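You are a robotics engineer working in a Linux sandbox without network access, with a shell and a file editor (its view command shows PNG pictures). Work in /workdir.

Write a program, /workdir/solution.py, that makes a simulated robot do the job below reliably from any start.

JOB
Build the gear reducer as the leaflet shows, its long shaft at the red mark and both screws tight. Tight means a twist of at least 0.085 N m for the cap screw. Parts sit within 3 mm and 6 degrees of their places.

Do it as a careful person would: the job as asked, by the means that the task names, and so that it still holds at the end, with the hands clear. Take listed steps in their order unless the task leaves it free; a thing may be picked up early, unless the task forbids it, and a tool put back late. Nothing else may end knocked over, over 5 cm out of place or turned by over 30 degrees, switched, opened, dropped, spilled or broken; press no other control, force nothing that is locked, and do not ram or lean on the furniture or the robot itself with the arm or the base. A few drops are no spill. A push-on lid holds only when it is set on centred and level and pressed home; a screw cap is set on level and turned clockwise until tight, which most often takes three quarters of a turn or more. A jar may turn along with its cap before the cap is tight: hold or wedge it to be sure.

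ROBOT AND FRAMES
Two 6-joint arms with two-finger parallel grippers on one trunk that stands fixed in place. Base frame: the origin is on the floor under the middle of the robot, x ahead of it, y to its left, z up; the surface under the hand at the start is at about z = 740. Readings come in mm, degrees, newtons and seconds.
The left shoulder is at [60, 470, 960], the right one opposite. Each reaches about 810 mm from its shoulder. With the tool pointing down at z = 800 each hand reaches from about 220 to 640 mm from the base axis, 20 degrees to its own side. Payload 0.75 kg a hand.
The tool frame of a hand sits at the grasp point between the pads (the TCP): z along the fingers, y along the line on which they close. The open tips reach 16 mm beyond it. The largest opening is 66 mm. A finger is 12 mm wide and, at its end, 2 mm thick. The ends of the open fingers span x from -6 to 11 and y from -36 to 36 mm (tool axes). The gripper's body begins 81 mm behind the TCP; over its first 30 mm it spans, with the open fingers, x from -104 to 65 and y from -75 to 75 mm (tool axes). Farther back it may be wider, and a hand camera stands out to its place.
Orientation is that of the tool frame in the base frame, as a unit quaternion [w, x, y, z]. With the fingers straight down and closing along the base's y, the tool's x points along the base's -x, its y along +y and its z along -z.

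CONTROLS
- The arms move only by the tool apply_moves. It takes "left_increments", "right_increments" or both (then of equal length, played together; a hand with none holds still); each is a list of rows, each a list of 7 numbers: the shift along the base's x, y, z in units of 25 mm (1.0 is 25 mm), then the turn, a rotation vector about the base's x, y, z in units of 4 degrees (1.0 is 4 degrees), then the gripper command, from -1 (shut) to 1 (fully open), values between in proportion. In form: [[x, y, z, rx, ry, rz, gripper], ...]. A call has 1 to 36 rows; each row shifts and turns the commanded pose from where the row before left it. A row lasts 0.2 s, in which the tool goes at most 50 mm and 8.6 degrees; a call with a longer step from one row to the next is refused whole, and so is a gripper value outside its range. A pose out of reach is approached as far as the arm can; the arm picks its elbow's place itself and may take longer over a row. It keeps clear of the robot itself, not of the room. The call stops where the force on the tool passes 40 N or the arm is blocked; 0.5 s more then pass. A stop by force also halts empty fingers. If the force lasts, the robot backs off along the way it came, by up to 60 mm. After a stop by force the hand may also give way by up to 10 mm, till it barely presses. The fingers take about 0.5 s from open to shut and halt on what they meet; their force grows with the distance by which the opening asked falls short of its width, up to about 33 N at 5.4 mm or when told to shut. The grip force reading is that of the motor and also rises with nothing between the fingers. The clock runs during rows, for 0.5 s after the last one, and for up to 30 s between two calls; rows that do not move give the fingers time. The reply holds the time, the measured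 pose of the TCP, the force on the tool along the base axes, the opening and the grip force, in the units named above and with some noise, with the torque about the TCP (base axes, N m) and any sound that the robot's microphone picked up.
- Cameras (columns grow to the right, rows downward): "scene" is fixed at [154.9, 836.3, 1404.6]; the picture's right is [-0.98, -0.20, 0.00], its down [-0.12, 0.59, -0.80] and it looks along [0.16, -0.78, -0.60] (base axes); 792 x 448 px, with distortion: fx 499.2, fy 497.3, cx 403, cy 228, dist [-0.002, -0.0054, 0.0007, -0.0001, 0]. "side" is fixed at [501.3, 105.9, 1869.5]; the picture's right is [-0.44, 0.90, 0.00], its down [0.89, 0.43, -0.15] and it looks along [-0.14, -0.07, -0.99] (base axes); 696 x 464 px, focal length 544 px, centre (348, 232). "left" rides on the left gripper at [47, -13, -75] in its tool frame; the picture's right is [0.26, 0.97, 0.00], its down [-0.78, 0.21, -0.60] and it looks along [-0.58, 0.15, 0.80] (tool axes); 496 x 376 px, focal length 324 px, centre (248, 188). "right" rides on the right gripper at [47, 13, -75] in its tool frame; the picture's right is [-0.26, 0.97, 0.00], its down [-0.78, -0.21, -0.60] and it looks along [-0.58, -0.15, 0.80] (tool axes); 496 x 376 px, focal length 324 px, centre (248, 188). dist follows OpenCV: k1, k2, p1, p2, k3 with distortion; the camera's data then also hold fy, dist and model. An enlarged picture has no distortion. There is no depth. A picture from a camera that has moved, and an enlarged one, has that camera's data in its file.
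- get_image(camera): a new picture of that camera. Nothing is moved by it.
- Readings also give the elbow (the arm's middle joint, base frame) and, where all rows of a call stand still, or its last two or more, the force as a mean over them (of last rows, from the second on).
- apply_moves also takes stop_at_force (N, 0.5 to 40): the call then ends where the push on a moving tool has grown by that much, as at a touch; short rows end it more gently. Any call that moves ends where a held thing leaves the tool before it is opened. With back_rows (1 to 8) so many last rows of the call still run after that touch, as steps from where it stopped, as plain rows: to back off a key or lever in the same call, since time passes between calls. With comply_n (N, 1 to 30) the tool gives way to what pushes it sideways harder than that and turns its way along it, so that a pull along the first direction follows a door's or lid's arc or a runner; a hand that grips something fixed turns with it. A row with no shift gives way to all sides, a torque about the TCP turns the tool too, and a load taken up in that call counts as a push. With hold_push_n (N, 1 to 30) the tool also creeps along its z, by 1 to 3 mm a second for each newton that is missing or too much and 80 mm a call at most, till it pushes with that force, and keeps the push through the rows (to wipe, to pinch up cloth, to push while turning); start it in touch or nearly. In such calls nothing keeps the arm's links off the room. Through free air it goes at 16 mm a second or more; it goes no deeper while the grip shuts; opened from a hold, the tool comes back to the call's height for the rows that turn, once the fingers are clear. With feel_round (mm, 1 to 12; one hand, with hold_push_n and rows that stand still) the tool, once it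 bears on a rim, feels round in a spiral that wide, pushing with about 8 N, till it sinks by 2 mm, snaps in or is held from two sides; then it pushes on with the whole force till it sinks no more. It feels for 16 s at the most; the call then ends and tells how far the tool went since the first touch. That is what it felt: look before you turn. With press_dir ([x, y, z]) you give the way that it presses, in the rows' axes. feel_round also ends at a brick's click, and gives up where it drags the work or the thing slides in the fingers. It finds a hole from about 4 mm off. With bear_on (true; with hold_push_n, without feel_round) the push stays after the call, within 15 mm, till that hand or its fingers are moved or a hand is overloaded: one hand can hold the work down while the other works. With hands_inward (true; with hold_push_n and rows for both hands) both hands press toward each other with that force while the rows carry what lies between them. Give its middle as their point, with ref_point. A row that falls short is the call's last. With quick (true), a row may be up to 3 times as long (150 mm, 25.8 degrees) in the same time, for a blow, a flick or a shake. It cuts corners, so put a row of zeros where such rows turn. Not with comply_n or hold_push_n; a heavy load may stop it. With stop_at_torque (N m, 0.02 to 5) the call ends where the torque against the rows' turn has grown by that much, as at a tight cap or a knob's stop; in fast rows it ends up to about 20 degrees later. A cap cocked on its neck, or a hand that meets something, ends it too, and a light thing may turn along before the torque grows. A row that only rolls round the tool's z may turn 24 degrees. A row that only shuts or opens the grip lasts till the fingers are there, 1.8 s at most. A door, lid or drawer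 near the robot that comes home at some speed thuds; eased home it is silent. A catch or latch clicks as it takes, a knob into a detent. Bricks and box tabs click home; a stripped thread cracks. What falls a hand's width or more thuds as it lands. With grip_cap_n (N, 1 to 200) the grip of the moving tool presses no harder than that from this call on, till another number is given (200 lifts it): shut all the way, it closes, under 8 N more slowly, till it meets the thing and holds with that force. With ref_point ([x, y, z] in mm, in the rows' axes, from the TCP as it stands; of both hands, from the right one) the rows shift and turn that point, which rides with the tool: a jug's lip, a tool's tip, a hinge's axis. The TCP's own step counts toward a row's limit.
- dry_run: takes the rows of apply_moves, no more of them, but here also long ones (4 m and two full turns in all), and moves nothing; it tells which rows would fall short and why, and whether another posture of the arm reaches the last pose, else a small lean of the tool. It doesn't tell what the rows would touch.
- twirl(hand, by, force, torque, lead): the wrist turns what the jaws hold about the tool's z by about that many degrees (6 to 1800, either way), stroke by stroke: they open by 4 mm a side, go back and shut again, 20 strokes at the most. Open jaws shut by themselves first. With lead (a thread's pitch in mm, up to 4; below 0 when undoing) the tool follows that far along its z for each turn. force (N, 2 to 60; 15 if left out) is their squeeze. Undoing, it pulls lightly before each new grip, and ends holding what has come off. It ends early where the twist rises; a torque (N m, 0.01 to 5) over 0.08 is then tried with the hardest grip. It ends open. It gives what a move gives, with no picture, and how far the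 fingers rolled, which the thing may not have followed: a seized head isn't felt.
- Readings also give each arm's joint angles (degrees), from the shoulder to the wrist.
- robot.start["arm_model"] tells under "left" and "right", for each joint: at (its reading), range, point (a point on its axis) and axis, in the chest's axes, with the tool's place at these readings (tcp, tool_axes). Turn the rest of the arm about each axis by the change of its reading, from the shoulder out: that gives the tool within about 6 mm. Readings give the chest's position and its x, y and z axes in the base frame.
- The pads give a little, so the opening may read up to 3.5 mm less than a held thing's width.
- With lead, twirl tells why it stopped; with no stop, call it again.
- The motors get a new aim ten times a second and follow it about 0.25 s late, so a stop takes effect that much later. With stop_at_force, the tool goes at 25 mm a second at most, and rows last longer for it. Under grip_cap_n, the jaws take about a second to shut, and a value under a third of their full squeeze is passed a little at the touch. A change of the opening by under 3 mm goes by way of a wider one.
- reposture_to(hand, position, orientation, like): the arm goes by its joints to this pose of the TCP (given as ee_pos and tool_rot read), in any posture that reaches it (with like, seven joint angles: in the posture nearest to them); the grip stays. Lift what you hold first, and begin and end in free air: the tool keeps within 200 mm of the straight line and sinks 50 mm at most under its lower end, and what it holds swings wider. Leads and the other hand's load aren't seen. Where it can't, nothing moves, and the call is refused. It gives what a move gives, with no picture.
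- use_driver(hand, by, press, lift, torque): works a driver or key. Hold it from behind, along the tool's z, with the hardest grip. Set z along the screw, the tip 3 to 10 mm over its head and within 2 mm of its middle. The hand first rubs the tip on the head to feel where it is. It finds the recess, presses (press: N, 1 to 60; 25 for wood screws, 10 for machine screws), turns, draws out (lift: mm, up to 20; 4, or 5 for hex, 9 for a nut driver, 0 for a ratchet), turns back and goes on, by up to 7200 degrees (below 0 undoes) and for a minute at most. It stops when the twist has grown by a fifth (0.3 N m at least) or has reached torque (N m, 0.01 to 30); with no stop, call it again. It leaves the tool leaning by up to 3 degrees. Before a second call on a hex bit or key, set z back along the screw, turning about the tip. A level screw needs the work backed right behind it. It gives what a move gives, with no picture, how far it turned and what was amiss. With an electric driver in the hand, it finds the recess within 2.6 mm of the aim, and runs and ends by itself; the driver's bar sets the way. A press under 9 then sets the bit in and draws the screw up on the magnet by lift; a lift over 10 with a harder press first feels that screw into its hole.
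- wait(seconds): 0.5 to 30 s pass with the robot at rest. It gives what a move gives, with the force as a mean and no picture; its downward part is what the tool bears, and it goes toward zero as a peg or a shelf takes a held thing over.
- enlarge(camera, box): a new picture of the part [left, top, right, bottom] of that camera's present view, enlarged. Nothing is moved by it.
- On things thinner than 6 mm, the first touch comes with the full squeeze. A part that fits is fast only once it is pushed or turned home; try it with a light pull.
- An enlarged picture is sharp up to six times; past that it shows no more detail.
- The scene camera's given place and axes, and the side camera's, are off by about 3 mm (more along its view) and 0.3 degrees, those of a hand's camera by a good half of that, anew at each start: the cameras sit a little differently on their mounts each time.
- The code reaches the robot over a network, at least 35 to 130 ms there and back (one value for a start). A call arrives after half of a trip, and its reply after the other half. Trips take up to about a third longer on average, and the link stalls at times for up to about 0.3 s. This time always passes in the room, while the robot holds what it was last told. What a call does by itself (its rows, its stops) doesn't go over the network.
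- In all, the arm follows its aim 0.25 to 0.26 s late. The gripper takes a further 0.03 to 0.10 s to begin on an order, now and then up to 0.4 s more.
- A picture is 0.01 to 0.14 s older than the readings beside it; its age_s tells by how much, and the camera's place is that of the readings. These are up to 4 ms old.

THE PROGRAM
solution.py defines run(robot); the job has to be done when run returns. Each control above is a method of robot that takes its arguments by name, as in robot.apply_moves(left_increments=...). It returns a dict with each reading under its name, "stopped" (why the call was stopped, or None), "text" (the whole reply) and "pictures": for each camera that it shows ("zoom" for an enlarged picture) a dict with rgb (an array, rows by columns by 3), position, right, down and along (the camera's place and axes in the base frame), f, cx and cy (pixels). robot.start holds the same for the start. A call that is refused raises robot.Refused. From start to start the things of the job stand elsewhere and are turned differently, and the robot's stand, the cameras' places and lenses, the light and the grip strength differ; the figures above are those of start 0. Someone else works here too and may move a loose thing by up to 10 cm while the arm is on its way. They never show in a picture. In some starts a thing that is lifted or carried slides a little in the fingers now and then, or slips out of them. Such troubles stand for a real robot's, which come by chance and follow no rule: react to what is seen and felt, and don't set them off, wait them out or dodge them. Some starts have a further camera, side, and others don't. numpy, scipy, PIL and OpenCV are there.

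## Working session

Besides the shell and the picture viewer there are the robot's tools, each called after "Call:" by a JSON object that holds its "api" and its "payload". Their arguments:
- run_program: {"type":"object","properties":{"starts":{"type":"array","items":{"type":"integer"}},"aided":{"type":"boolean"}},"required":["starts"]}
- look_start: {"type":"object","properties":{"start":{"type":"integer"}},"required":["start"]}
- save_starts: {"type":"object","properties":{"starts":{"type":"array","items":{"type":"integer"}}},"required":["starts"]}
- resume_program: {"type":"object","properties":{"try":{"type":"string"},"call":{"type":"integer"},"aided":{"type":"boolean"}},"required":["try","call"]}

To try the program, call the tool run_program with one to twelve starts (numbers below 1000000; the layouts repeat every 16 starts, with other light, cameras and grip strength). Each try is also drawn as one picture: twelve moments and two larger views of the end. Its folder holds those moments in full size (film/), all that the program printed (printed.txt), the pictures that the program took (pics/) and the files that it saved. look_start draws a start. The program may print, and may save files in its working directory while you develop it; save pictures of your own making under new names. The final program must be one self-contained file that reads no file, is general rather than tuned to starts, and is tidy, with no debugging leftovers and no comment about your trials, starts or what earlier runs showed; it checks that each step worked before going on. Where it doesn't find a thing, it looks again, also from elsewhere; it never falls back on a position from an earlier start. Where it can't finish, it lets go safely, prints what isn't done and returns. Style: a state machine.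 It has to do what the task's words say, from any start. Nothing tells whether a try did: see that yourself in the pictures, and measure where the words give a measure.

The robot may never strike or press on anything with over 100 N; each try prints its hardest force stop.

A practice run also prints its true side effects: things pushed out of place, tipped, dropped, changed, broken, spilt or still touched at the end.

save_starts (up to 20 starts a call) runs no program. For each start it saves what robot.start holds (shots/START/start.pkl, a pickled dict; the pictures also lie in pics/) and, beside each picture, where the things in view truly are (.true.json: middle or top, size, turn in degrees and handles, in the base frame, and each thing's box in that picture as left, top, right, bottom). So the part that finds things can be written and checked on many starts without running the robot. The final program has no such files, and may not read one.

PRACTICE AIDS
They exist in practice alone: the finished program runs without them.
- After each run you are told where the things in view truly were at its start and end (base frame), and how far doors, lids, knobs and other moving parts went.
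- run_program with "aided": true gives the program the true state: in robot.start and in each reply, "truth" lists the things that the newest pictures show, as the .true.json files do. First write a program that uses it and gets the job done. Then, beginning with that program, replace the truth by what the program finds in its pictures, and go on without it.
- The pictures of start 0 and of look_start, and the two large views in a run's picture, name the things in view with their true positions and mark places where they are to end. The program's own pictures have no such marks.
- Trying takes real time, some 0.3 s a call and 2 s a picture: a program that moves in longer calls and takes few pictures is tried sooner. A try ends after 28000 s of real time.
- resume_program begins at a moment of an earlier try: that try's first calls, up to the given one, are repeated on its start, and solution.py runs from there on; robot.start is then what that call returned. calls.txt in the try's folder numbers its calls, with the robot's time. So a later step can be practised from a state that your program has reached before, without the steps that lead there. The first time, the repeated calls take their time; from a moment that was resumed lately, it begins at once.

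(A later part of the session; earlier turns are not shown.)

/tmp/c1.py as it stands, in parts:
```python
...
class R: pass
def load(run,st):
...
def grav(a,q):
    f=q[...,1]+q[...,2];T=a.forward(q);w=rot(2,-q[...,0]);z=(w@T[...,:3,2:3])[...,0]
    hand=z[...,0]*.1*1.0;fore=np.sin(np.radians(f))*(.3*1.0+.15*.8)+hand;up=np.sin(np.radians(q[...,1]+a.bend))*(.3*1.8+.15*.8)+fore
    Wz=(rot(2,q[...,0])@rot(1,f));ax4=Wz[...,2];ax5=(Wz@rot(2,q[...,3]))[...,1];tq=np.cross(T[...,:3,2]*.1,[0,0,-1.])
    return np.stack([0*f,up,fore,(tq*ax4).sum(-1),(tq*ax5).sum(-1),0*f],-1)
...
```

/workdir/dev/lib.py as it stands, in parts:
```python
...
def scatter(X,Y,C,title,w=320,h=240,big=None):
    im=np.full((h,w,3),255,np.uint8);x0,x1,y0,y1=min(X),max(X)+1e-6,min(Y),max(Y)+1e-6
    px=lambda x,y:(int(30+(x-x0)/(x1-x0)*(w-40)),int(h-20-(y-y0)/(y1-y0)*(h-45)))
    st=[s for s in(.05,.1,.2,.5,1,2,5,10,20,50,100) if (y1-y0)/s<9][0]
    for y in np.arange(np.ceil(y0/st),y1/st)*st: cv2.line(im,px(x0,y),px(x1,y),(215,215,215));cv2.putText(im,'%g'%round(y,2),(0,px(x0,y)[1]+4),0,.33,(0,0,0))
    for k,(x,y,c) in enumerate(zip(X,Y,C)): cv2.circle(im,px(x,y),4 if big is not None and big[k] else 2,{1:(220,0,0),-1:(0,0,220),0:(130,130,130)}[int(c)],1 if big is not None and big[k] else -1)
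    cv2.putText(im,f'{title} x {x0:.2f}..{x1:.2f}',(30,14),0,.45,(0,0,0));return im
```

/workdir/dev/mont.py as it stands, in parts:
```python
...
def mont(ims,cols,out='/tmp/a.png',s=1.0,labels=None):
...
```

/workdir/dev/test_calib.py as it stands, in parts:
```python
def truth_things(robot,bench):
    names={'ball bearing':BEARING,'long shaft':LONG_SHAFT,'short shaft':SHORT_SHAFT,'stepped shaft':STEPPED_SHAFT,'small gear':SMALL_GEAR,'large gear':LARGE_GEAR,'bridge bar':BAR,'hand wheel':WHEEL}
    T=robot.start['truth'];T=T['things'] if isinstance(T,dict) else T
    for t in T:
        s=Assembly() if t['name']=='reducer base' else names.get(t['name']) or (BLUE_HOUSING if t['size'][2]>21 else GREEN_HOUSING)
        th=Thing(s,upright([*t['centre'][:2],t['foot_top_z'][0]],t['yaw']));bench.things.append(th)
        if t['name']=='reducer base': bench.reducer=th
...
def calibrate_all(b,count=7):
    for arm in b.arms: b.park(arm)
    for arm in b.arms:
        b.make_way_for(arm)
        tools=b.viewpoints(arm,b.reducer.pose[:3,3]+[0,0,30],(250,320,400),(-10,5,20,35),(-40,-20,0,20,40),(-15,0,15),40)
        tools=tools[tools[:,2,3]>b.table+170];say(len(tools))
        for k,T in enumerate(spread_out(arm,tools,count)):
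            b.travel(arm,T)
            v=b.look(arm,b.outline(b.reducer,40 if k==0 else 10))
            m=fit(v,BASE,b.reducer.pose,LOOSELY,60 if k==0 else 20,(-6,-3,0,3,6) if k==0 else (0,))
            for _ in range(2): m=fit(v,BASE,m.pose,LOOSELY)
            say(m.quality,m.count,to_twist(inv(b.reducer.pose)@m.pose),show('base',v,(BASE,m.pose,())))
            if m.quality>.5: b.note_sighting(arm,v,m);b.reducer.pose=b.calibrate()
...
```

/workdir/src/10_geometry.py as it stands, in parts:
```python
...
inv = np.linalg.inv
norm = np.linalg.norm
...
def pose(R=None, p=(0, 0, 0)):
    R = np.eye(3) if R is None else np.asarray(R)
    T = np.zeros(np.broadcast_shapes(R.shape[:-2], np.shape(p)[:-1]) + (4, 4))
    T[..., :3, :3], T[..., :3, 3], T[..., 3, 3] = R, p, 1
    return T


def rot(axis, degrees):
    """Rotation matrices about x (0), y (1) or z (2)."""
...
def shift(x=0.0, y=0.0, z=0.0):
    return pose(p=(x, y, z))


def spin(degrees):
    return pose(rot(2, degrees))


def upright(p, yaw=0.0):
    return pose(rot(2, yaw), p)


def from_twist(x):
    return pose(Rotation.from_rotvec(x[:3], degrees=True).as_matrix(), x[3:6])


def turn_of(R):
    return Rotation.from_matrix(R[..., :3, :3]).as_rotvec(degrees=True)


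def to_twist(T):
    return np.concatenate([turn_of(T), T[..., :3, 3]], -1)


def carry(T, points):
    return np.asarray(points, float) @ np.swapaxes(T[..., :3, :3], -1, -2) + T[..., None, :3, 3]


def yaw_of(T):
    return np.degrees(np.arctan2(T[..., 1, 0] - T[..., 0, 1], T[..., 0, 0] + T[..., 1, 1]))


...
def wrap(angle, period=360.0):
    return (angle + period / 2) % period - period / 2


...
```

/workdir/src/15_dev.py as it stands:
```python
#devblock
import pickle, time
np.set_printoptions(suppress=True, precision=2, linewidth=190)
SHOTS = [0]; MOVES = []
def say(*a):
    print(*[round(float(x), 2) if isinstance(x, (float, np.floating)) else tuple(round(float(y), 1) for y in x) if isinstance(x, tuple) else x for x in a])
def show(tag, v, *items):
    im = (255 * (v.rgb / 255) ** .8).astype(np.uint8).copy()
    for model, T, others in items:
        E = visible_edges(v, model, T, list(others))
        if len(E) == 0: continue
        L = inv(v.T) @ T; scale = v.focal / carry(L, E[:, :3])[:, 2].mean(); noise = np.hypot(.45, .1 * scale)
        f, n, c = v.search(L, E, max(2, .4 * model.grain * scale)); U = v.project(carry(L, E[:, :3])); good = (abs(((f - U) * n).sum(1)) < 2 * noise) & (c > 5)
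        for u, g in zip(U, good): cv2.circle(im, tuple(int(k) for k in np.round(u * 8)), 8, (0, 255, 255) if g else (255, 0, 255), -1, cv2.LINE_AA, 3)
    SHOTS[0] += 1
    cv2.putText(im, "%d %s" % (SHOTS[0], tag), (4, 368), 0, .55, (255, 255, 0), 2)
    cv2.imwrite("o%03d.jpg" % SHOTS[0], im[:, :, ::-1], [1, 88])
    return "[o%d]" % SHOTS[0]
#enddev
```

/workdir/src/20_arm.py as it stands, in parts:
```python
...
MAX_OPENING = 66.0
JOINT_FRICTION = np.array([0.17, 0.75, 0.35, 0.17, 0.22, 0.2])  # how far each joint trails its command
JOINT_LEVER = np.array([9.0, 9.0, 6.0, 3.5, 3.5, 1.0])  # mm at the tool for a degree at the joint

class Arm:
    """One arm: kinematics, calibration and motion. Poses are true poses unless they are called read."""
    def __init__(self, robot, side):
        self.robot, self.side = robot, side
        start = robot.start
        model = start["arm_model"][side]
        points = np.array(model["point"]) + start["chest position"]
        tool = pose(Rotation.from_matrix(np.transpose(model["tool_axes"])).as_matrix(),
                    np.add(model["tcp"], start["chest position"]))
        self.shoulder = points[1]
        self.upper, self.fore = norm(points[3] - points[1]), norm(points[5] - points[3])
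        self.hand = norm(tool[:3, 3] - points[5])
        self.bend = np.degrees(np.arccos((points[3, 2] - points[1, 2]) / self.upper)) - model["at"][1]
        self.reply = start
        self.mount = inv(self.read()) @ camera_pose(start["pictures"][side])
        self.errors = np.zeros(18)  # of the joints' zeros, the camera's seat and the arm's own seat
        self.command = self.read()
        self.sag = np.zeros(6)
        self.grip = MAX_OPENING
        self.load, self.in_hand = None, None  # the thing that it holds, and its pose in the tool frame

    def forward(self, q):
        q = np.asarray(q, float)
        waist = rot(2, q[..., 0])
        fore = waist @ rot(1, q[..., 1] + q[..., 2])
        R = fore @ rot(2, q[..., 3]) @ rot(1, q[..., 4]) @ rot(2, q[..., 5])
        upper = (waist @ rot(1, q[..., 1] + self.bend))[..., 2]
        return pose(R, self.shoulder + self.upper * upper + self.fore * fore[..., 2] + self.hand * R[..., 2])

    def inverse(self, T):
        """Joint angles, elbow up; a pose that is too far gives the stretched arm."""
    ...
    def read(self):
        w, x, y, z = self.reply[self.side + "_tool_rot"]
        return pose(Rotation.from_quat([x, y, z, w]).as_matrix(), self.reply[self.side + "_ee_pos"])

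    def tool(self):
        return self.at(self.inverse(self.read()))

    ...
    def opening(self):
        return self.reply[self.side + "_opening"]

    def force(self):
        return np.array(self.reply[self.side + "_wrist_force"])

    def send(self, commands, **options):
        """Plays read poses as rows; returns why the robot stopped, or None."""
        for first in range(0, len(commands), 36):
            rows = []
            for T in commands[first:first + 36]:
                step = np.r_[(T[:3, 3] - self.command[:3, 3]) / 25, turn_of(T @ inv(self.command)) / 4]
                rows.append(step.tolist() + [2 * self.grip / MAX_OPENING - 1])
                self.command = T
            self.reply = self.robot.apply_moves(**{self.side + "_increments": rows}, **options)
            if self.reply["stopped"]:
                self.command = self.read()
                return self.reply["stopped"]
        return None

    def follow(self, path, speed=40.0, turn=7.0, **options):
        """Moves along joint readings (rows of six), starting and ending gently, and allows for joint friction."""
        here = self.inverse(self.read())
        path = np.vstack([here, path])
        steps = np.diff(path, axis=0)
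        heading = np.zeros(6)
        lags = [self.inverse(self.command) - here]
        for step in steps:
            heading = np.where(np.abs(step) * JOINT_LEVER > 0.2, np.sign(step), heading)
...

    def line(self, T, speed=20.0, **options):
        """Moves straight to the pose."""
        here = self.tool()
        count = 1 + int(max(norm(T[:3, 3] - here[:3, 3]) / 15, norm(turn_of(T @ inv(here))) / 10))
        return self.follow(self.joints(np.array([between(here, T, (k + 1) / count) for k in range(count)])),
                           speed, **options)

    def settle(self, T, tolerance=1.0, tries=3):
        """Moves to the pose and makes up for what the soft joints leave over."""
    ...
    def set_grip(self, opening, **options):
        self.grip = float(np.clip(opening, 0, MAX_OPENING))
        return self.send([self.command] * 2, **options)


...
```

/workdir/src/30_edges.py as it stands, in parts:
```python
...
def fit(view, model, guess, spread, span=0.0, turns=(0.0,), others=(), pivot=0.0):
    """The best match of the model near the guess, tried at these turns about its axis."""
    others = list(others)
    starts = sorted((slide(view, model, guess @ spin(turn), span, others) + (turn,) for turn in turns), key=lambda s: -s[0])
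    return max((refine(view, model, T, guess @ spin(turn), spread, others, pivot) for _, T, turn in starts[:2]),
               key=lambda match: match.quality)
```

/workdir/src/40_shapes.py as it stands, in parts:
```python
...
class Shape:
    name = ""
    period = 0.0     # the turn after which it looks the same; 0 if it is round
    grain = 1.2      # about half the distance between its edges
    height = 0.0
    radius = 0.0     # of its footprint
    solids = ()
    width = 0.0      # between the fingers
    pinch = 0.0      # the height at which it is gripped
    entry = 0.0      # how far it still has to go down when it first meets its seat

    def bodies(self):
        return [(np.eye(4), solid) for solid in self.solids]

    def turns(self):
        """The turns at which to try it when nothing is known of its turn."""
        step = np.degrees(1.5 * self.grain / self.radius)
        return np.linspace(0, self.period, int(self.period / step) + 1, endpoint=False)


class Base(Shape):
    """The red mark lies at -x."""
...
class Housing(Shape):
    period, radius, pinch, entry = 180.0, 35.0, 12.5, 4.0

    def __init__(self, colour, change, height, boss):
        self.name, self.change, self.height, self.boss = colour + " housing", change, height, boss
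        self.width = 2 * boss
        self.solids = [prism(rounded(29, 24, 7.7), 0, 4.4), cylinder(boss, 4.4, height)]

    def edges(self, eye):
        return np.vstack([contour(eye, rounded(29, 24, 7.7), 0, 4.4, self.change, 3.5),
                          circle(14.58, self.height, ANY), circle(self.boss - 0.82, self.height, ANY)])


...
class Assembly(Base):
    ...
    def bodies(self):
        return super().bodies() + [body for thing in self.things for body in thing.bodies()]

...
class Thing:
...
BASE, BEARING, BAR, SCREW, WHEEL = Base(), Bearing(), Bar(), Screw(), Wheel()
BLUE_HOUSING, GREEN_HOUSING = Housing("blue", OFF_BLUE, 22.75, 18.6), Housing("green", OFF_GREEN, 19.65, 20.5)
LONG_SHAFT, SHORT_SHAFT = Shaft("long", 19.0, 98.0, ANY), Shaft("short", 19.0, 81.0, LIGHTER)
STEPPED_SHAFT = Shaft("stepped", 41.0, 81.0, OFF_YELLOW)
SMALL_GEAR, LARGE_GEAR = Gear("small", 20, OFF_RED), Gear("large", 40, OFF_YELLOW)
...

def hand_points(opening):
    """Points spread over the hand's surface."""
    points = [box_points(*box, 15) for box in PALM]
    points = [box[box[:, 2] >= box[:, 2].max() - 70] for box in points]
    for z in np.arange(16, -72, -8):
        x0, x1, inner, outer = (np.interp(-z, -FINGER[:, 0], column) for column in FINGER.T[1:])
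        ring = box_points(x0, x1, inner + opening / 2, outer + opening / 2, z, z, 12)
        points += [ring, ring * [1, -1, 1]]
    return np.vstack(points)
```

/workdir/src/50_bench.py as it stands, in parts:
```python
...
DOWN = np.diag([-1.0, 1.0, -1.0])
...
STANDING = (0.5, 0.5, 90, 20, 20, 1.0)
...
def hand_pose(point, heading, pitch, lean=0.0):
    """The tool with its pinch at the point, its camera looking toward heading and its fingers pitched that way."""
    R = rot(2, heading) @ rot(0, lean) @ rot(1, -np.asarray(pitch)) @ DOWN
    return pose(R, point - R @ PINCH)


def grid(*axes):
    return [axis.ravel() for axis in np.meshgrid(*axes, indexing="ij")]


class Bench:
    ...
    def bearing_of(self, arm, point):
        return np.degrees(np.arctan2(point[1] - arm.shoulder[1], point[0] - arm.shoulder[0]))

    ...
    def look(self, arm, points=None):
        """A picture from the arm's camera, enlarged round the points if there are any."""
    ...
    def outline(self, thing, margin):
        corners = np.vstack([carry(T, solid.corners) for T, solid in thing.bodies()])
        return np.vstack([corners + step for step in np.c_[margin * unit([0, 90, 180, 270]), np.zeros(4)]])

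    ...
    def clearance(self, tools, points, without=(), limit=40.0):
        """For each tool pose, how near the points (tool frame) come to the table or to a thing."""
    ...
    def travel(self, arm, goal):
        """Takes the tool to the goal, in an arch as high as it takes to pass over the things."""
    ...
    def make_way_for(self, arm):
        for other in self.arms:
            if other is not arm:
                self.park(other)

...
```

View /tmp/a.png

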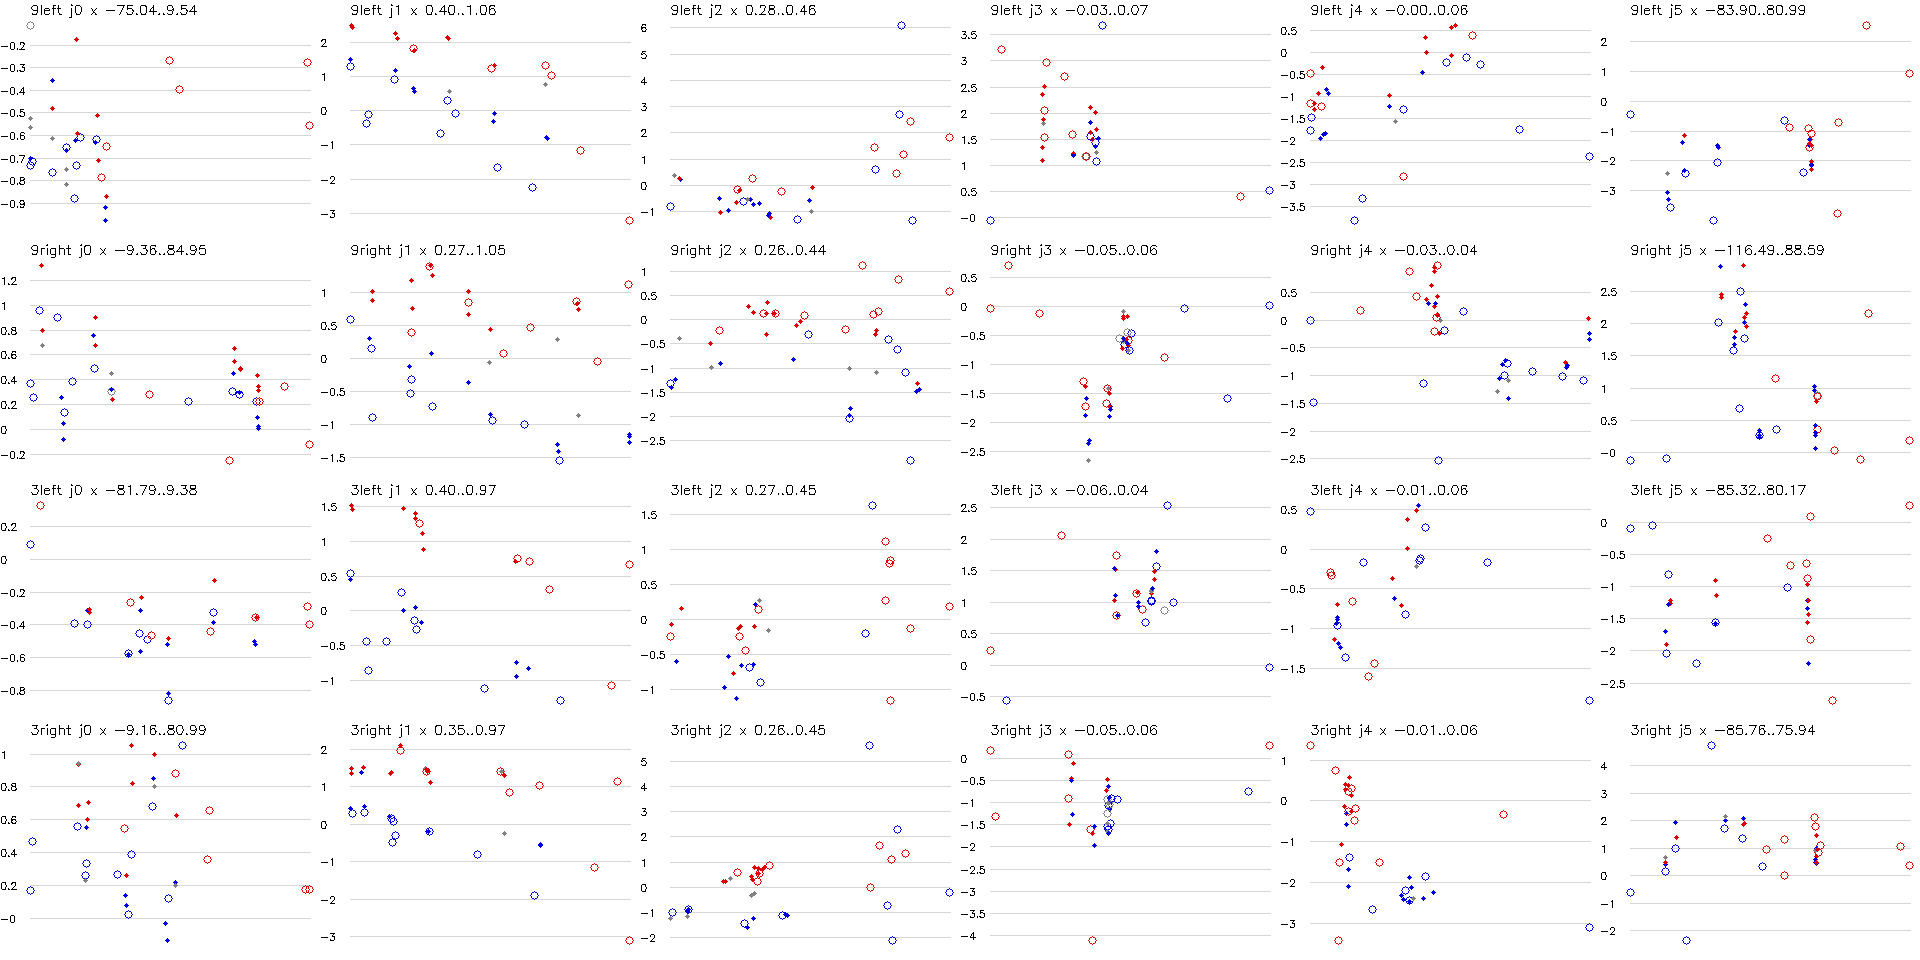

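```bash
cd /workdir; cat > /tmp/m2.py <<'E'
__name__='x';exec(open('/tmp/c1.py').read())
ims=[]
for st in(9,3):
    M=pickle.load(open(f'/workdir/runs/012_start{st}/log.pkl','rb'))['moves'];r=R();r.start=pickle.load(open(f'/workdir/shots/{st}/start.pkl','rb'))
    for side in('left','right'):
        a=Arm(r,side);m=[x for x in M if x[0]==side]
        Q=np.array([x[4] for x in m]);C=a.forward(np.array([x[3] for x in m]));big=np.array([len(x[2])>5 for x in m]);G=grav(a,Q)
        last=np.array([(x[2][-1]-x[2][-2] if abs(x[2][-1]-x[2][-2]).max()>.01 else x[2][-1]-x[2][-7]) if len(x[2])>5 else x[4]-x[1] for x in m])
        S=np.where(abs(last)>.06,np.sign(last),0)
        lagf=lambda x:a.inverse(pose(p=x[:3])@C@from_twist(np.r_[x[3:6],0,0,0]))-Q
        def f(x):
            return np.r_[((lagf(x)-G*x[6:12]-S*x[12:18])*(S!=0)*np.where(big,.5,1)[:,None]).ravel(),x[6:12]*.01]
        x=least_squares(f,np.zeros(18),loss='soft_l1',f_scale=.1).x;print(st,side,x[:6],x[7:11],x[12:],to_twist(inv(a.read())@pose(DOWN,a.read()[:3,3]))[:3],r.start[side+'_ee_pos'])
        lag=lagf(x)
        for j in range(6): ims.append(scatter(G[:,j] if j in(1,2,3,4) else Q[:,j],lag[:,j],S[:,j],f'{st}{side} j{j}',big=big))
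mont(ims,6)
E
python3 /tmp/m2.py
```

```text
9 left [ 1.3  -0.13 11.54  1.05 -0.78 -0.07] [-1.13 -1.58 -6.6   1.39] [0.06 0.66 0.28 0.08 0.18 0.11] [ 0.8  -0.69 -0.34] [351.7, 14.9, 979.6]
9 right [ 0.15 -0.07  6.18 -0.61 -0.82 -0.04] [-1.54 -1.2  -8.27  1.92] [0.1  0.62 0.39 0.17 0.06 0.09] [-0.57 -0.46  0.  ] [341.0, -241.0, 1096.8]
3 left [-0.87  0.84  6.83  0.75 -0.48 -0.08] [-1.54 -0.37 -5.89 -0.77] [0.1  0.67 0.29 0.04 0.17 0.09] [ 0.57 -0.57 -0.34] [314.7, 160.2, 1050.3]
3 right [ 0.3   1.17  8.46 -1.   -0.74  0.04] [-1.32 -1.03 -6.57 -6.06] [0.13 0.57 0.4  0.11 0.28 0.1 ] [-0.69 -0.57  0.11] [337.1, -100.1, 1004.3]
```

View /tmp/a.png

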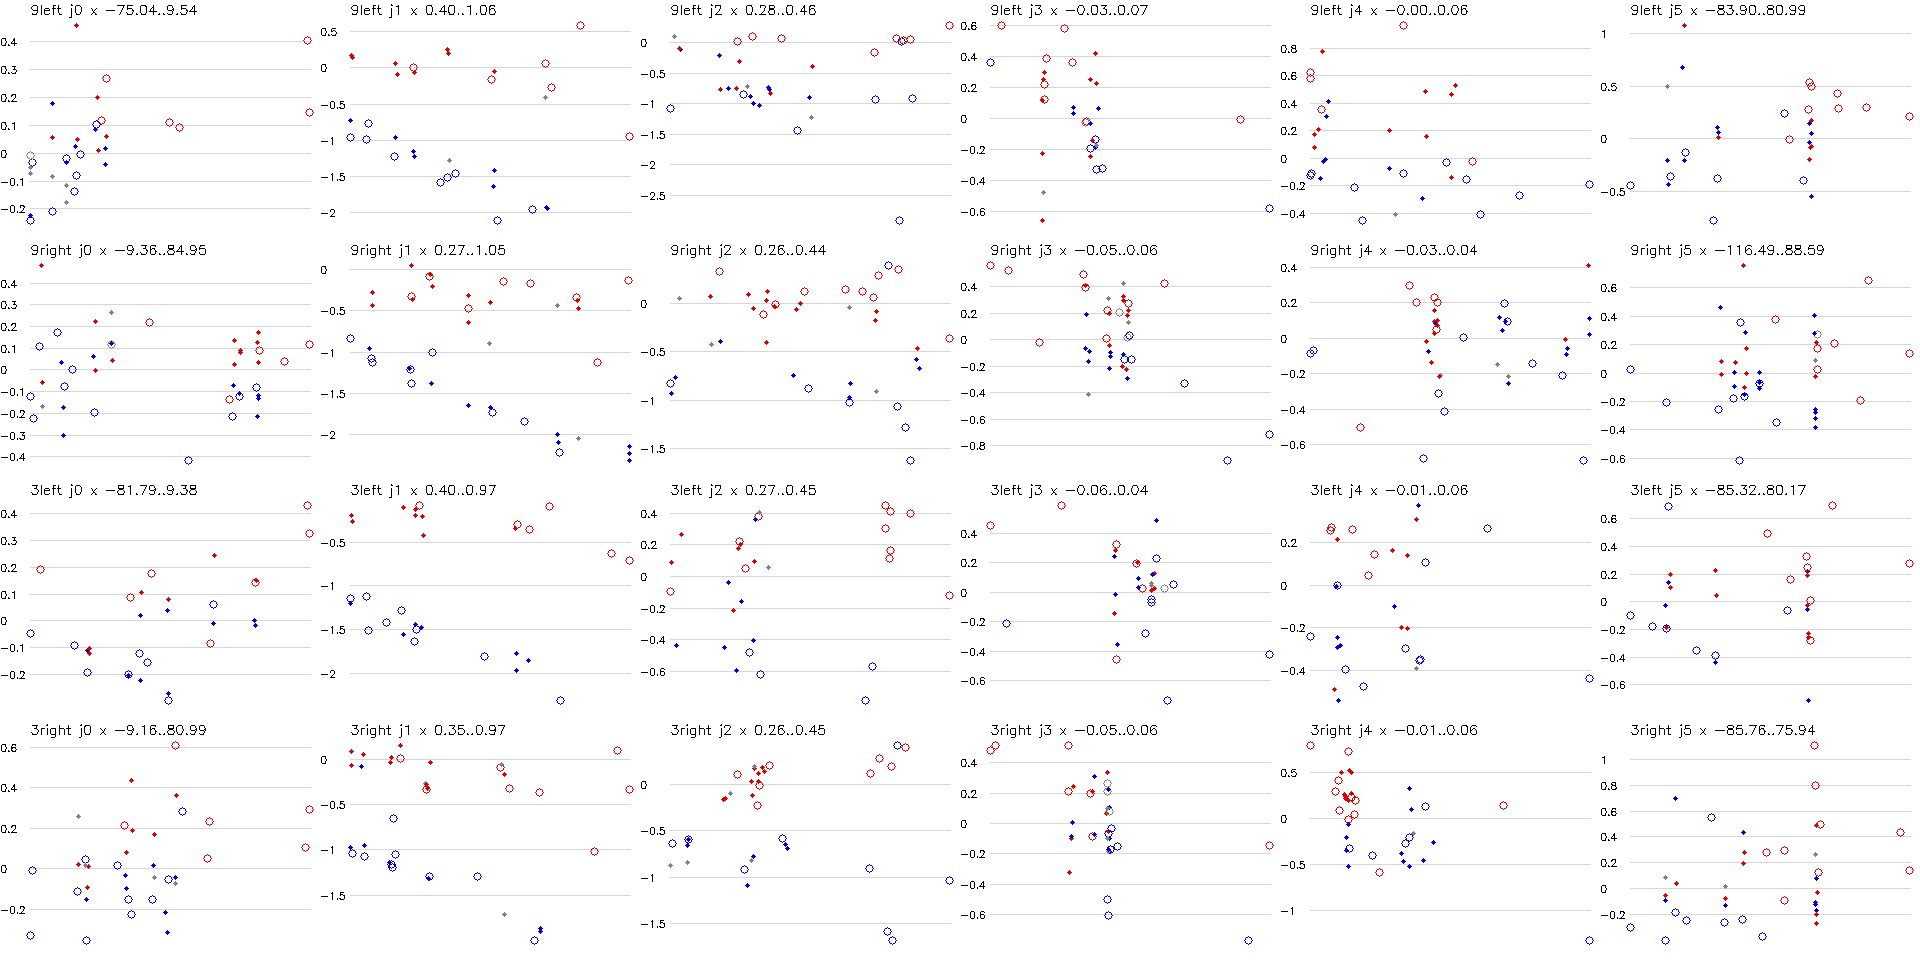

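```bash
cd /workdir
python3 - <<'E'
s=open('src/20_arm.py').read()
s=s.replace('''JOINT_FRICTION = np.array([0.17, 0.75, 0.35, 0.17, 0.22, 0.2])  # how far each joint trails its command
''','')
s=s.replace('''        self.command = self.read()
        self.sag = np.zeros(6)
''','''        self.forget_command()
''')
s=s.replace('''    def send(self''','''    def slack(self, q):
        """How far each joint's command has to lead it against gravity, and how much more against friction."""
        upper, fore = (np.sin(np.radians(angle)) for angle in (q[..., 1] + self.bend, q[..., 1] + q[..., 2]))
        hand = (rot(2, -q[..., 0]) @ self.forward(q)[..., :3, :3])[..., 2]
        elbow = 0.42 * fore + 0.1 * hand[..., 0]
        shoulder = np.abs(0.66 * upper + elbow)
        none = np.zeros_like(elbow)
        return (np.stack([none, -1.35 * shoulder, -1.05 * elbow, 0.6 * hand[..., 1] * np.cos(np.radians(q[..., 1] + q[..., 2])) * 0, none, none], -1),
                np.stack([none, 0.65 * shoulder, none, none, none, none], -1) + [0.12, 0.22, 0.38, 0.16, 0.2, 0.15])

    def forget_command(self):
        """Takes the commanded pose, which the robot doesn't tell, to be one at which the arm would hang as it does."""
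        q = self.inverse(self.read())
        self.command = self.forward(q + self.slack(q)[0])

    def send(self''',1)
s=s.replace("0.6 * hand[..., 1] * np.cos(np.radians(q[..., 1] + q[..., 2])) * 0","none")
a=s.index("    def follow(");b=s.index("    def line(")
s=s[:a]+'''    def follow(self, path, speed=40.0, turn=7.0, free=True, **options):
        """Moves along joint readings (rows of six), starting and ending gently, and allows for sag and friction."""
        here = self.inverse(self.read())
        path = np.vstack([here, path])
        sag, friction = self.slack(path)
        aims, heading = [self.inverse(self.command)], np.zeros(6)
        for k in range(1, len(path)):
            step = path[k] - path[k - 1]
            heading = np.where(np.abs(step) * JOINT_LEVER > 0.2, np.sign(step), heading)
            aims.append(path[k] + sag[k] + friction[k] * heading)
        fine = np.vstack([np.linspace(a, b, 12, endpoint=False) for a, b in zip(aims, aims[1:])] + [aims[-1]])
        poses = self.forward(fine)
        rows = np.maximum(norm(np.diff(poses[:, :3, 3], axis=0), axis=1) / speed,
                          norm(turn_of(poses[1:] @ inv(poses[:-1])), axis=1) / turn)
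        progress = np.r_[0, np.cumsum(rows + 1e-6)]
        count = max(int(progress[-1]), 1)
        while True:
            count += 1
            pace = np.minimum(np.minimum(np.arange(1, count + 1) * 0.35, np.arange(count, 0, -1) * 0.25), 1)
            if pace.sum() >= progress[-1]:
                break
        marks = np.cumsum(pace) / pace.sum() * progress[-1]
        stopped = self.send(self.forward(np.stack([np.interp(marks, progress, column) for column in fine.T], 1)), **options)
        there = self.inverse(self.read())
        MOVES.append((self.side, here, path, aims[-1], there, speed, self.load and self.load.shape.name, self.force(), self.reply[self.side + "_moment"], free))  #dev
        if free and not stopped:
            lag = aims[-1] - there - sag[-1]
            expected = np.where((there - path[-2]) * heading > 0.05, friction[-1] * heading,
                                np.clip(lag, -friction[-1], friction[-1]))
            self.command = self.forward(aims[-1] + 0.6 * (expected - lag))
        return stopped

'''+s[b:]
open('src/20_arm.py','w').write(s)
s=open('src/40_shapes.py').read()
s=s.replace('''    entry = 0.0      # how far it still has to go down when it first meets its seat
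''','').replace("period, radius, pinch, entry = 180.0, 35.0, 12.5, 4.0","period, radius, pinch = 180.0, 35.0, 12.5")
s=s.replace('''def hand_points(opening):
    """Points spread over the hand's surface."""''','''def hand_points(opening, tips=True):
    """Points spread over the hand's surface."""''').replace("for z in np.arange(16, -72, -8):","for z in np.arange(16 if tips else 8, -72, -8):")
open('src/40_shapes.py','w').write(s)
E
cat > src/60_plan.py <<'E'


# ---------------------------------------------------------------- the leaflet's steps, and how to hold things for them

class Step:
    """A shape's place on the base, and the height at which it first meets what it goes onto or into."""

    def __init__(self, shape, along, level, entry, yaw=0.0):
        self.shape, self.place, self.entry = shape, upright([along, 0, level], yaw), entry - level


def leaflet():
    first, middle, last = Base.seats
    housings = list(zip((BLUE_HOUSING, GREEN_HOUSING, BLUE_HOUSING), Base.seats))
    foot, lower, upper = 24.8, 43.8, 65.8
    short, long = foot + SHORT_SHAFT.height, foot + LONG_SHAFT.height
    return ([Step(shape, x, Base.plate, 18, 90) for shape, x in housings]
            + [Step(BEARING, x, 28.8, Base.plate + shape.height) for shape, x in housings]
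            + [Step(shape, x, foot, 40.8) for shape, x in zip((LONG_SHAFT, SHORT_SHAFT, STEPPED_SHAFT), Base.seats)]
            + [Step(SMALL_GEAR, first, lower, long), Step(LARGE_GEAR, middle, lower, short),
               Step(SMALL_GEAR, middle, upper, short), Step(LARGE_GEAR, last, upper, short), Step(BAR, 0, Base.height, long)]
            + [Step(SCREW, x, 102 - SCREW.shank, 102) for x in Base.posts] + [Step(WHEEL, first, 105.8, long)])


PITCHES, HEADINGS = np.arange(0, 56, 5.0), np.arange(0, 360, 10.0)
GAP, RELEASE_GAP = 8.0, 4.0  # between each open finger and the thing


def hand_on(shape, T, heading, pitch):
    """The tool on a thing at T; the heading counts from the thing's own turn."""
    return T @ hand_pose(np.array([0, 0, shape.pinch]), heading, pitch)


def grip_costs(bench, arm, shape, T, rise, points, without=()):
    """How awkward it is to have the hand on a thing at T, and up to rise above it, by pitch (rows) and heading."""
    pitch, heading = grid(PITCHES, HEADINGS)
    tools = hand_on(shape, T, heading, pitch)
    ease = np.minimum(arm.ease(tools), arm.ease(shift(z=rise) @ tools))
    usable = (ease > 0) & ((heading % 180 == 0) | (shape is not BAR))
    costs = np.full(len(tools), np.inf)
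    if usable.any():
        room = bench.clearance(tools[usable], points, without, 12)
        askew = wrap(heading + yaw_of(T) - bench.bearing_of(arm, T[:3, 3]))[usable]
        costs[usable] = np.where(room < 1.5, np.inf, (pitch[usable] / 25) ** 2 + (askew / 80) ** 2
                                 + np.maximum(0, 2 - ease[usable] / 10) ** 2 + np.maximum(0, 3 - room / 3) ** 2 / 2)
    return costs.reshape(len(PITCHES), len(HEADINGS))


class Leg:
    """One arm takes a thing from one pose to another, at one pitch."""

    def __init__(self, arm, shape, taking, putting, turns_freely):
        if turns_freely:
            total = taking[:, :, None] + putting[:, None, :]
        else:
            total = np.where((HEADINGS[:, None] - HEADINGS) % 180 == 0, taking[:, :, None] + putting[:, None, :], np.inf)
        row, take, put = np.unravel_index(total.argmin(), total.shape)
        self.arm, self.cost = arm, total.min()
        self.pitch, self.take, self.put = PITCHES[row], HEADINGS[take], HEADINGS[put]
E
cat > dev/test_skill.py <<'E'

def hold(b,arm,thing,heading,pitch):
    s=thing.shape;b.make_way_for(arm);arm.grip=min(s.width+2*GAP,66)
    up=shift(z=s.height-s.pinch+25)
    b.travel(arm,up@hand_on(s,thing.pose,heading,pitch))
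    v=b.look(arm,b.outline(thing,14));others=b.bodies([thing])
    m=fit(v,s,thing.pose,STANDING,14,np.arange(-4,4.1,2) if s.period>100 else s.turns()-s.period/2,others)
    say('inspect',s.name,m.quality,m.count,to_twist(inv(thing.pose)@m.pose),show(s.name,v,(s,m.pose,others)))
    old=thing.pose;thing.pose=upright([*m.pose[:2,3],old[2,3]],yaw_of(m.pose))
    if s.period<100: heading+=yaw_of(old)-yaw_of(thing.pose)
    G=hand_on(s,thing.pose,heading,pitch)
    arm.settle(shift(z=s.height-s.pinch+8)@G,2.5);arm.line(G,10);e=to_twist(inv(G)@arm.tool());arm.settle(G,1.2);e2=to_twist(inv(G)@arm.tool())
    before=arm.tool();arm.set_grip(0)
    say('grasp',e[3:],e2,'open',arm.opening(),to_twist(inv(before)@arm.tool()))
    H=inv(arm.tool())@thing.pose;H[1,3]-=carry(H,[[0,0,s.pinch]])[0,1]
    arm.load,arm.in_hand=thing,H;b.things.remove(thing)
    r=arm.line(shift(z=12)@arm.tool(),4);r=r or arm.line(shift(z=22)@arm.tool(),10);say('lifted',arm.opening(),arm.force(),r)
def sight(b,arm,step):
    s=arm.load.shape;R=b.reducer;A=R.shape
    held=Thing(s,arm.tool()@arm.in_hand)
    v=b.look(arm,np.vstack([b.outline(held,25),b.outline(Thing(s,R.pose@step.place),25)]))
    m=fit(v,s,v.tool@arm.in_hand,(3,3,3,2,2,1.5),3,pivot=s.pinch)
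    H=inv(v.tool)@m.pose;d=to_twist(inv(arm.in_hand)@H)
    if m.quality>.4: arm.in_hand=H
    others=Thing(s,v.tool@arm.in_hand).bodies()
    n=fit(v,A,R.pose,(.3,.3,1,3,3,1),4,others=others)
    say('sight held',m.quality,m.count,d,'base',n.quality,n.count,to_twist(inv(R.pose)@n.pose),show('align',v,(s,m.pose,()),(A,n.pose,others)))
    if n.quality>.4: R.pose=n.pose
def put(b,arm,step,heading,pitch):
    s=step.shape;R=b.reducer
    want=hand_on(s,R.pose@step.place,heading,pitch)
    def goal():
        P=R.pose@step.place;turn=yaw_of(inv(P)@want@inv(arm.in_hand))
        return P@spin(180*np.round(turn/180) if s.period==180 else turn)@inv(arm.in_hand)
    b.travel(arm,shift(z=step.entry+20)@goal());sight(b,arm,step)
    G=goal()
    def where(): return to_twist(inv(G@arm.in_hand)@arm.tool()@arm.in_hand)
    arm.line(shift(z=step.entry+9)@G,8);e=where();arm.line(shift(z=step.entry+4)@G,4);e1=where();arm.settle(shift(z=step.entry+3)@G,.8)
    say('above',e[3:],e1[3:],where(),'entry',step.entry)
    z=step.entry
    while True:
        z=max(z-7,-3);r=arm.line(shift(z=z)@G,3,free=False);say('  down to',z,where(),arm.force(),r or '')
        if z<=-3 or where()[5]>z+5: break
    if where()[5]>1.5:
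        arm.reply=b.robot.apply_moves(**{arm.side+'_increments':[[0]*6+[-1]]*3},hold_push_n=6,feel_round=3,press_dir=[0,0,-1]);arm.forget_command()
        say('felt',where(),arm.reply['text'][:400])
    T=arm.tool()@arm.in_hand;arm.set_grip(s.width+2*RELEASE_GAP);arm.load=None
    r=arm.line(shift(z=8)@arm.tool(),4);arm.grip=min(66,s.width+2*GAP);arm.line(shift(z=step.entry+25)@G,10)
    t=Thing(s,R.pose@upright(step.place[:3,3],yaw_of(inv(R.pose)@T)));v=b.look(arm,b.outline(t,30));others=b.bodies()
    m=fit(v,s,t.pose,(3,3,5,3,3,5),3,others=others);n=fit(v,R.shape,R.pose,(.3,.3,1,3,3,1),2,others=t.bodies())
    say('check',m.quality,m.count,to_twist(inv(n.pose@step.place)@m.pose),n.quality,n.count,show('check',v,(s,m.pose,others),(R.shape,n.pose,t.bodies())))
    t.pose=inv(R.pose)@t.pose;R.shape.things.append(t)
def do(b,step):
    s=step.shape;best=[]
    for t in b.things:
        if t.shape is s:
            for arm in b.arms:
                leg=Leg(arm,s,grip_costs(b,arm,s,t.pose,40,hand_points(s.width+2*GAP),[t]),grip_costs(b,arm,s,b.reducer.pose@step.place,step.entry+20,hand_points(s.width+2*RELEASE_GAP,False)),s.period!=180)
                best.append((leg.cost,leg,t))
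    c,leg,t=min(best,key=lambda x:x[0]);say('=====',s.name,leg.arm.side,c,leg.pitch,leg.take,leg.put,b.robot_t())
    hold(b,leg.arm,t,leg.take,leg.pitch);put(b,leg.arm,step,leg.put,leg.pitch)
def setup(robot):
    b=Bench(robot);truth_things(robot,b);T0=b.reducer.pose.copy();calibrate_all(b,6)
    b.robot_t=lambda:max(a.reply['t'] for a in b.arms)
    for t in b.things:
        if t is not b.reducer: t.pose=b.reducer.pose@inv(T0)@t.pose
    return b
def run(robot):
    b=setup(robot)
    try:
        for step in leaflet()[:9]: do(b,step)
    finally: pickle.dump(dict(moves=MOVES),open('log.pkl','wb'))
E
sed -i '/^def run(robot):/,$d' dev/test_calib.py; sed -i "s/say(m.quality,m.count,to_twist(inv(b.reducer.pose)@m.pose),show('base',v,(BASE,m.pose,())))/pass/; s/;say(len(tools))//" dev/test_calib.py; sed -i 's/^        say("travel".*/        if stopped or max(o[0] for o in options) < -2: say("travel", arm.side, goal[:3, 3], max(o[:2] for o in options), stopped or "")  #dev/' src/50_bench.py; dev/mk.sh dev/test_calib.py dev/test_skill.py
```

```text
(no output)
```

Call:
{"api": "run_program", "payload": {"starts": [0], "aided": true}}

```text
start 0: the program ran to its end; ended at 437 s after 213 calls; force stops 0; side effects: none; picture: runs/013_start0/film.png
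truly, at the start (base frame, mm): reducer base middle [397.0, 48.0, 786.0], turned -92.0 degrees; flanged housing middle [269.0, 377.0, 751.0], turned 168.0 degrees; ball bearing middle [337.0, 408.0, 746.0], turned -133.0 degrees; long shaft middle [476.0, 334.0, 795.0], turned -95.0 degrees; flanged housing middle [241.0, 300.0, 750.0], turned 171.0 degrees; ball bearing middle [492.0, 135.0, 746.0], turned -131.0 degrees; short shaft middle [470.0, 275.0, 786.0], turned -95.0 degrees; flanged housing middle [331.0, 263.0, 751.0], turned 75.0 degrees; ball bearing middle [486.0, 191.0, 746.0], turned 55.0 degrees; stepped shaft middle [481.0, 394.0, 786.0], turned -95.0 degrees; small gear middle [280.0, -126.0, 751.0], turned -110.0 degrees; large gear middle [266.0, -237.0, 751.0], turned 5.0 degrees; small gear middle [424.0, -252.0, 751.0], turned -36.0 degrees; large gear middle [327.0, -361.0, 751.0], turned 73.0 degrees; bridge bar middle [280.0, 49.0, 757.0], turned -97.0 degrees; hand wheel middle [535.0, -365.0, 751.0], turned 106.0 degrees
truly, at the end (base frame, mm): reducer base middle [397.0, 48.0, 786.0], turned -92.0 degrees; flanged housing middle [394.0, -12.0, 765.0], turned -2.0 degrees; ball bearing middle [396.0, 48.0, 774.0], turned -172.0 degrees; long shaft middle [399.0, 107.0, 813.0], turned -134.0 degrees; flanged housing middle [396.0, 48.0, 764.0], turned 178.0 degrees; ball bearing middle [394.0, -12.0, 774.0], turned -146.0 degrees; short shaft middle [396.0, 48.0, 804.0], turned -122.0 degrees; flanged housing middle [399.0, 108.0, 765.0], turned -2.0 degrees; ball bearing middle [399.0, 108.0, 774.0], turned 40.0 degrees; stepped shaft middle [394.0, -12.0, 804.0], turned -143.0 degrees; small gear middle [280.0, -126.0, 751.0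], turned -110.0 degrees; large gear middle [266.0, -237.0, 751.0], turned 5.0 degrees; small gear middle [424.0, -252.0, 751.0], turned -36.0 degrees; large gear middle [327.0, -361.0, 751.0], turned 73.0 degrees; bridge bar middle [280.0, 49.0, 757.0], turned -97.0 degrees; hand wheel middle [535.0, -365.0, 751.0], turned 106.0 degrees
ngles: [53.5, 52.0, 0.0, 59.1, 2.5, 61.4, 3.0]
left_elbow: [220.2, 250.2, 1101.2]
right_ee_pos: [367.4, -515.6, 991.8]
right_tool_rot: [0.015, -0.001, 1.0
check 0.62 67 [  0.63  -0.13 -60.82  -0.42  -0.68   0.34] 0.6 116 [o18]
===== long shaft left 0.0 0.0 80.0 50.0 327.1
inspect long shaft 0.81 60 [ 0.24  0.15  0.   -2.13 -1.08 -1.24] [o19]
grasp [ 0.78  1.08 -0.41] [ 0.12  0.09 -0.11  0.06  0.32  0.49] open 11.2 [-0.11  0.02  0.34 -0.33 -1.21  0.29]
lifted 11.2 [-0.4 -0.1 -2.9] None
sight held 0.79 48 [ 1.89  0.16 -0.   -1.26  1.59  2.4 ] base 0.73 262 [ 0.35 -0.16  0.59  0.04  0.24  0.24] [o20]
above [-1.59 -0.41 26.1 ] [-0.2  -0.18 20.22] [-0.12  0.09 -0.15  0.44 -0.76 18.23] entry 16.0
  down to 9.0 [ 0.14 -0.08  0.02 -0.92  0.57  8.75] [-1.   1.1  0.9] 
  down to 2.0 [ 0.14 -0.09  0.   -0.27  1.32  2.85] [ 1.3 -1.3  1.2] 
  down to -3 [ 0.27 -0.18 -0.01  0.07  1.5   1.06] [-1.3  1.4  8.7] 
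check 0.73 54 [ -2.5    0.77 -30.79  -1.81  -3.7   -0.83] 0.52 138 [o21]
===== short shaft left 0.01 0.0 70.0 40.0 365.6
inspect short shaft 0.63 41 [-0.03  0.32  0.   -1.19 -0.4  -0.22] [o22]
grasp [ 1.31 -0.58  2.49] [-0.02 -0.05  0.26 -1.16  0.01  0.29] open 12.3 [-0.1  -0.45  0.   -1.4  -0.17 -1.2 ]
lifted 12.3 [-0.8  0.5 -3.9] None
sight held 0.72 41 [-0.19 -0.36 -0.   -0.35  1.79  0.18] base 0.6 192 [-0.26 -0.05 -0.1  -0.17 -0.5   0.18] [o23]
above [ 0.49  0.8  26.24] [-0.14 -0.62 19.2 ] [-0.04 -0.02  0.2  -0.14 -0.62 19.2 ] entry 16.0
  down to 9.0 [ 0.07 -0.01  0.15 -0.32 -0.07  8.81] [-0.3 -0.4  0.6] 
  down to 2.0 [ 0.18 -0.02  0.23  0.44  0.65  2.43] [ 1.7 -1.4  2.1] 
  down to -3 [ 0.17  0.09  0.21  0.37  0.81 -1.76] [-0.1 -2.3  6.1] 
check 0.79 45 [  0.64  -0.48 -29.53   2.23   2.2   -4.96] 0.51 152 [o24]
===== stepped shaft left 0.43 10.0 90.0 40.0 398.2
inspect stepped shaft 0.68 49 [ 0.29 -0.01 -0.   -2.06 -1.71 -0.02] [o25]
grasp [-0.12  0.17  0.56] [-0.09 -0.05 -0.13 -0.12  0.17  0.56] open 11.0 [ 0.    0.    0.    0.13 -0.01  0.18]
lifted 11.0 [-1.1  0.2 -3.9] None
sight held 0.72 38 [ 0.17 -0.43  0.   -0.72 -0.03  0.59] base 0.65 126 [ 0.3  -0.05 -0.28 -0.53 -0.62  0.41] [o26]
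above [-0.86  0.72 25.9 ] [-1.11 -0.14 19.17] [ 0.1   0.04  0.05  0.18  0.16 20.1 ] entry 16.0
  down to 9.0 [ 0.15 -0.07 -0.   -0.36  0.64  9.49] [-1.4  2.7  0.8] 
  down to 2.0 [ 0.25 -0.02 -0.03 -0.37  0.77  4.81] [ 0.7 -2.1  1.1] 
  down to -3 [ 0.3   0.12 -0.04 -0.37  0.66 -0.76] [ 0.1 -0.2  0.8] 
check 0.47 36 [  0.9    0.2  -50.27   0.36   1.32  -0.98] 0.5 76 [o27]
```

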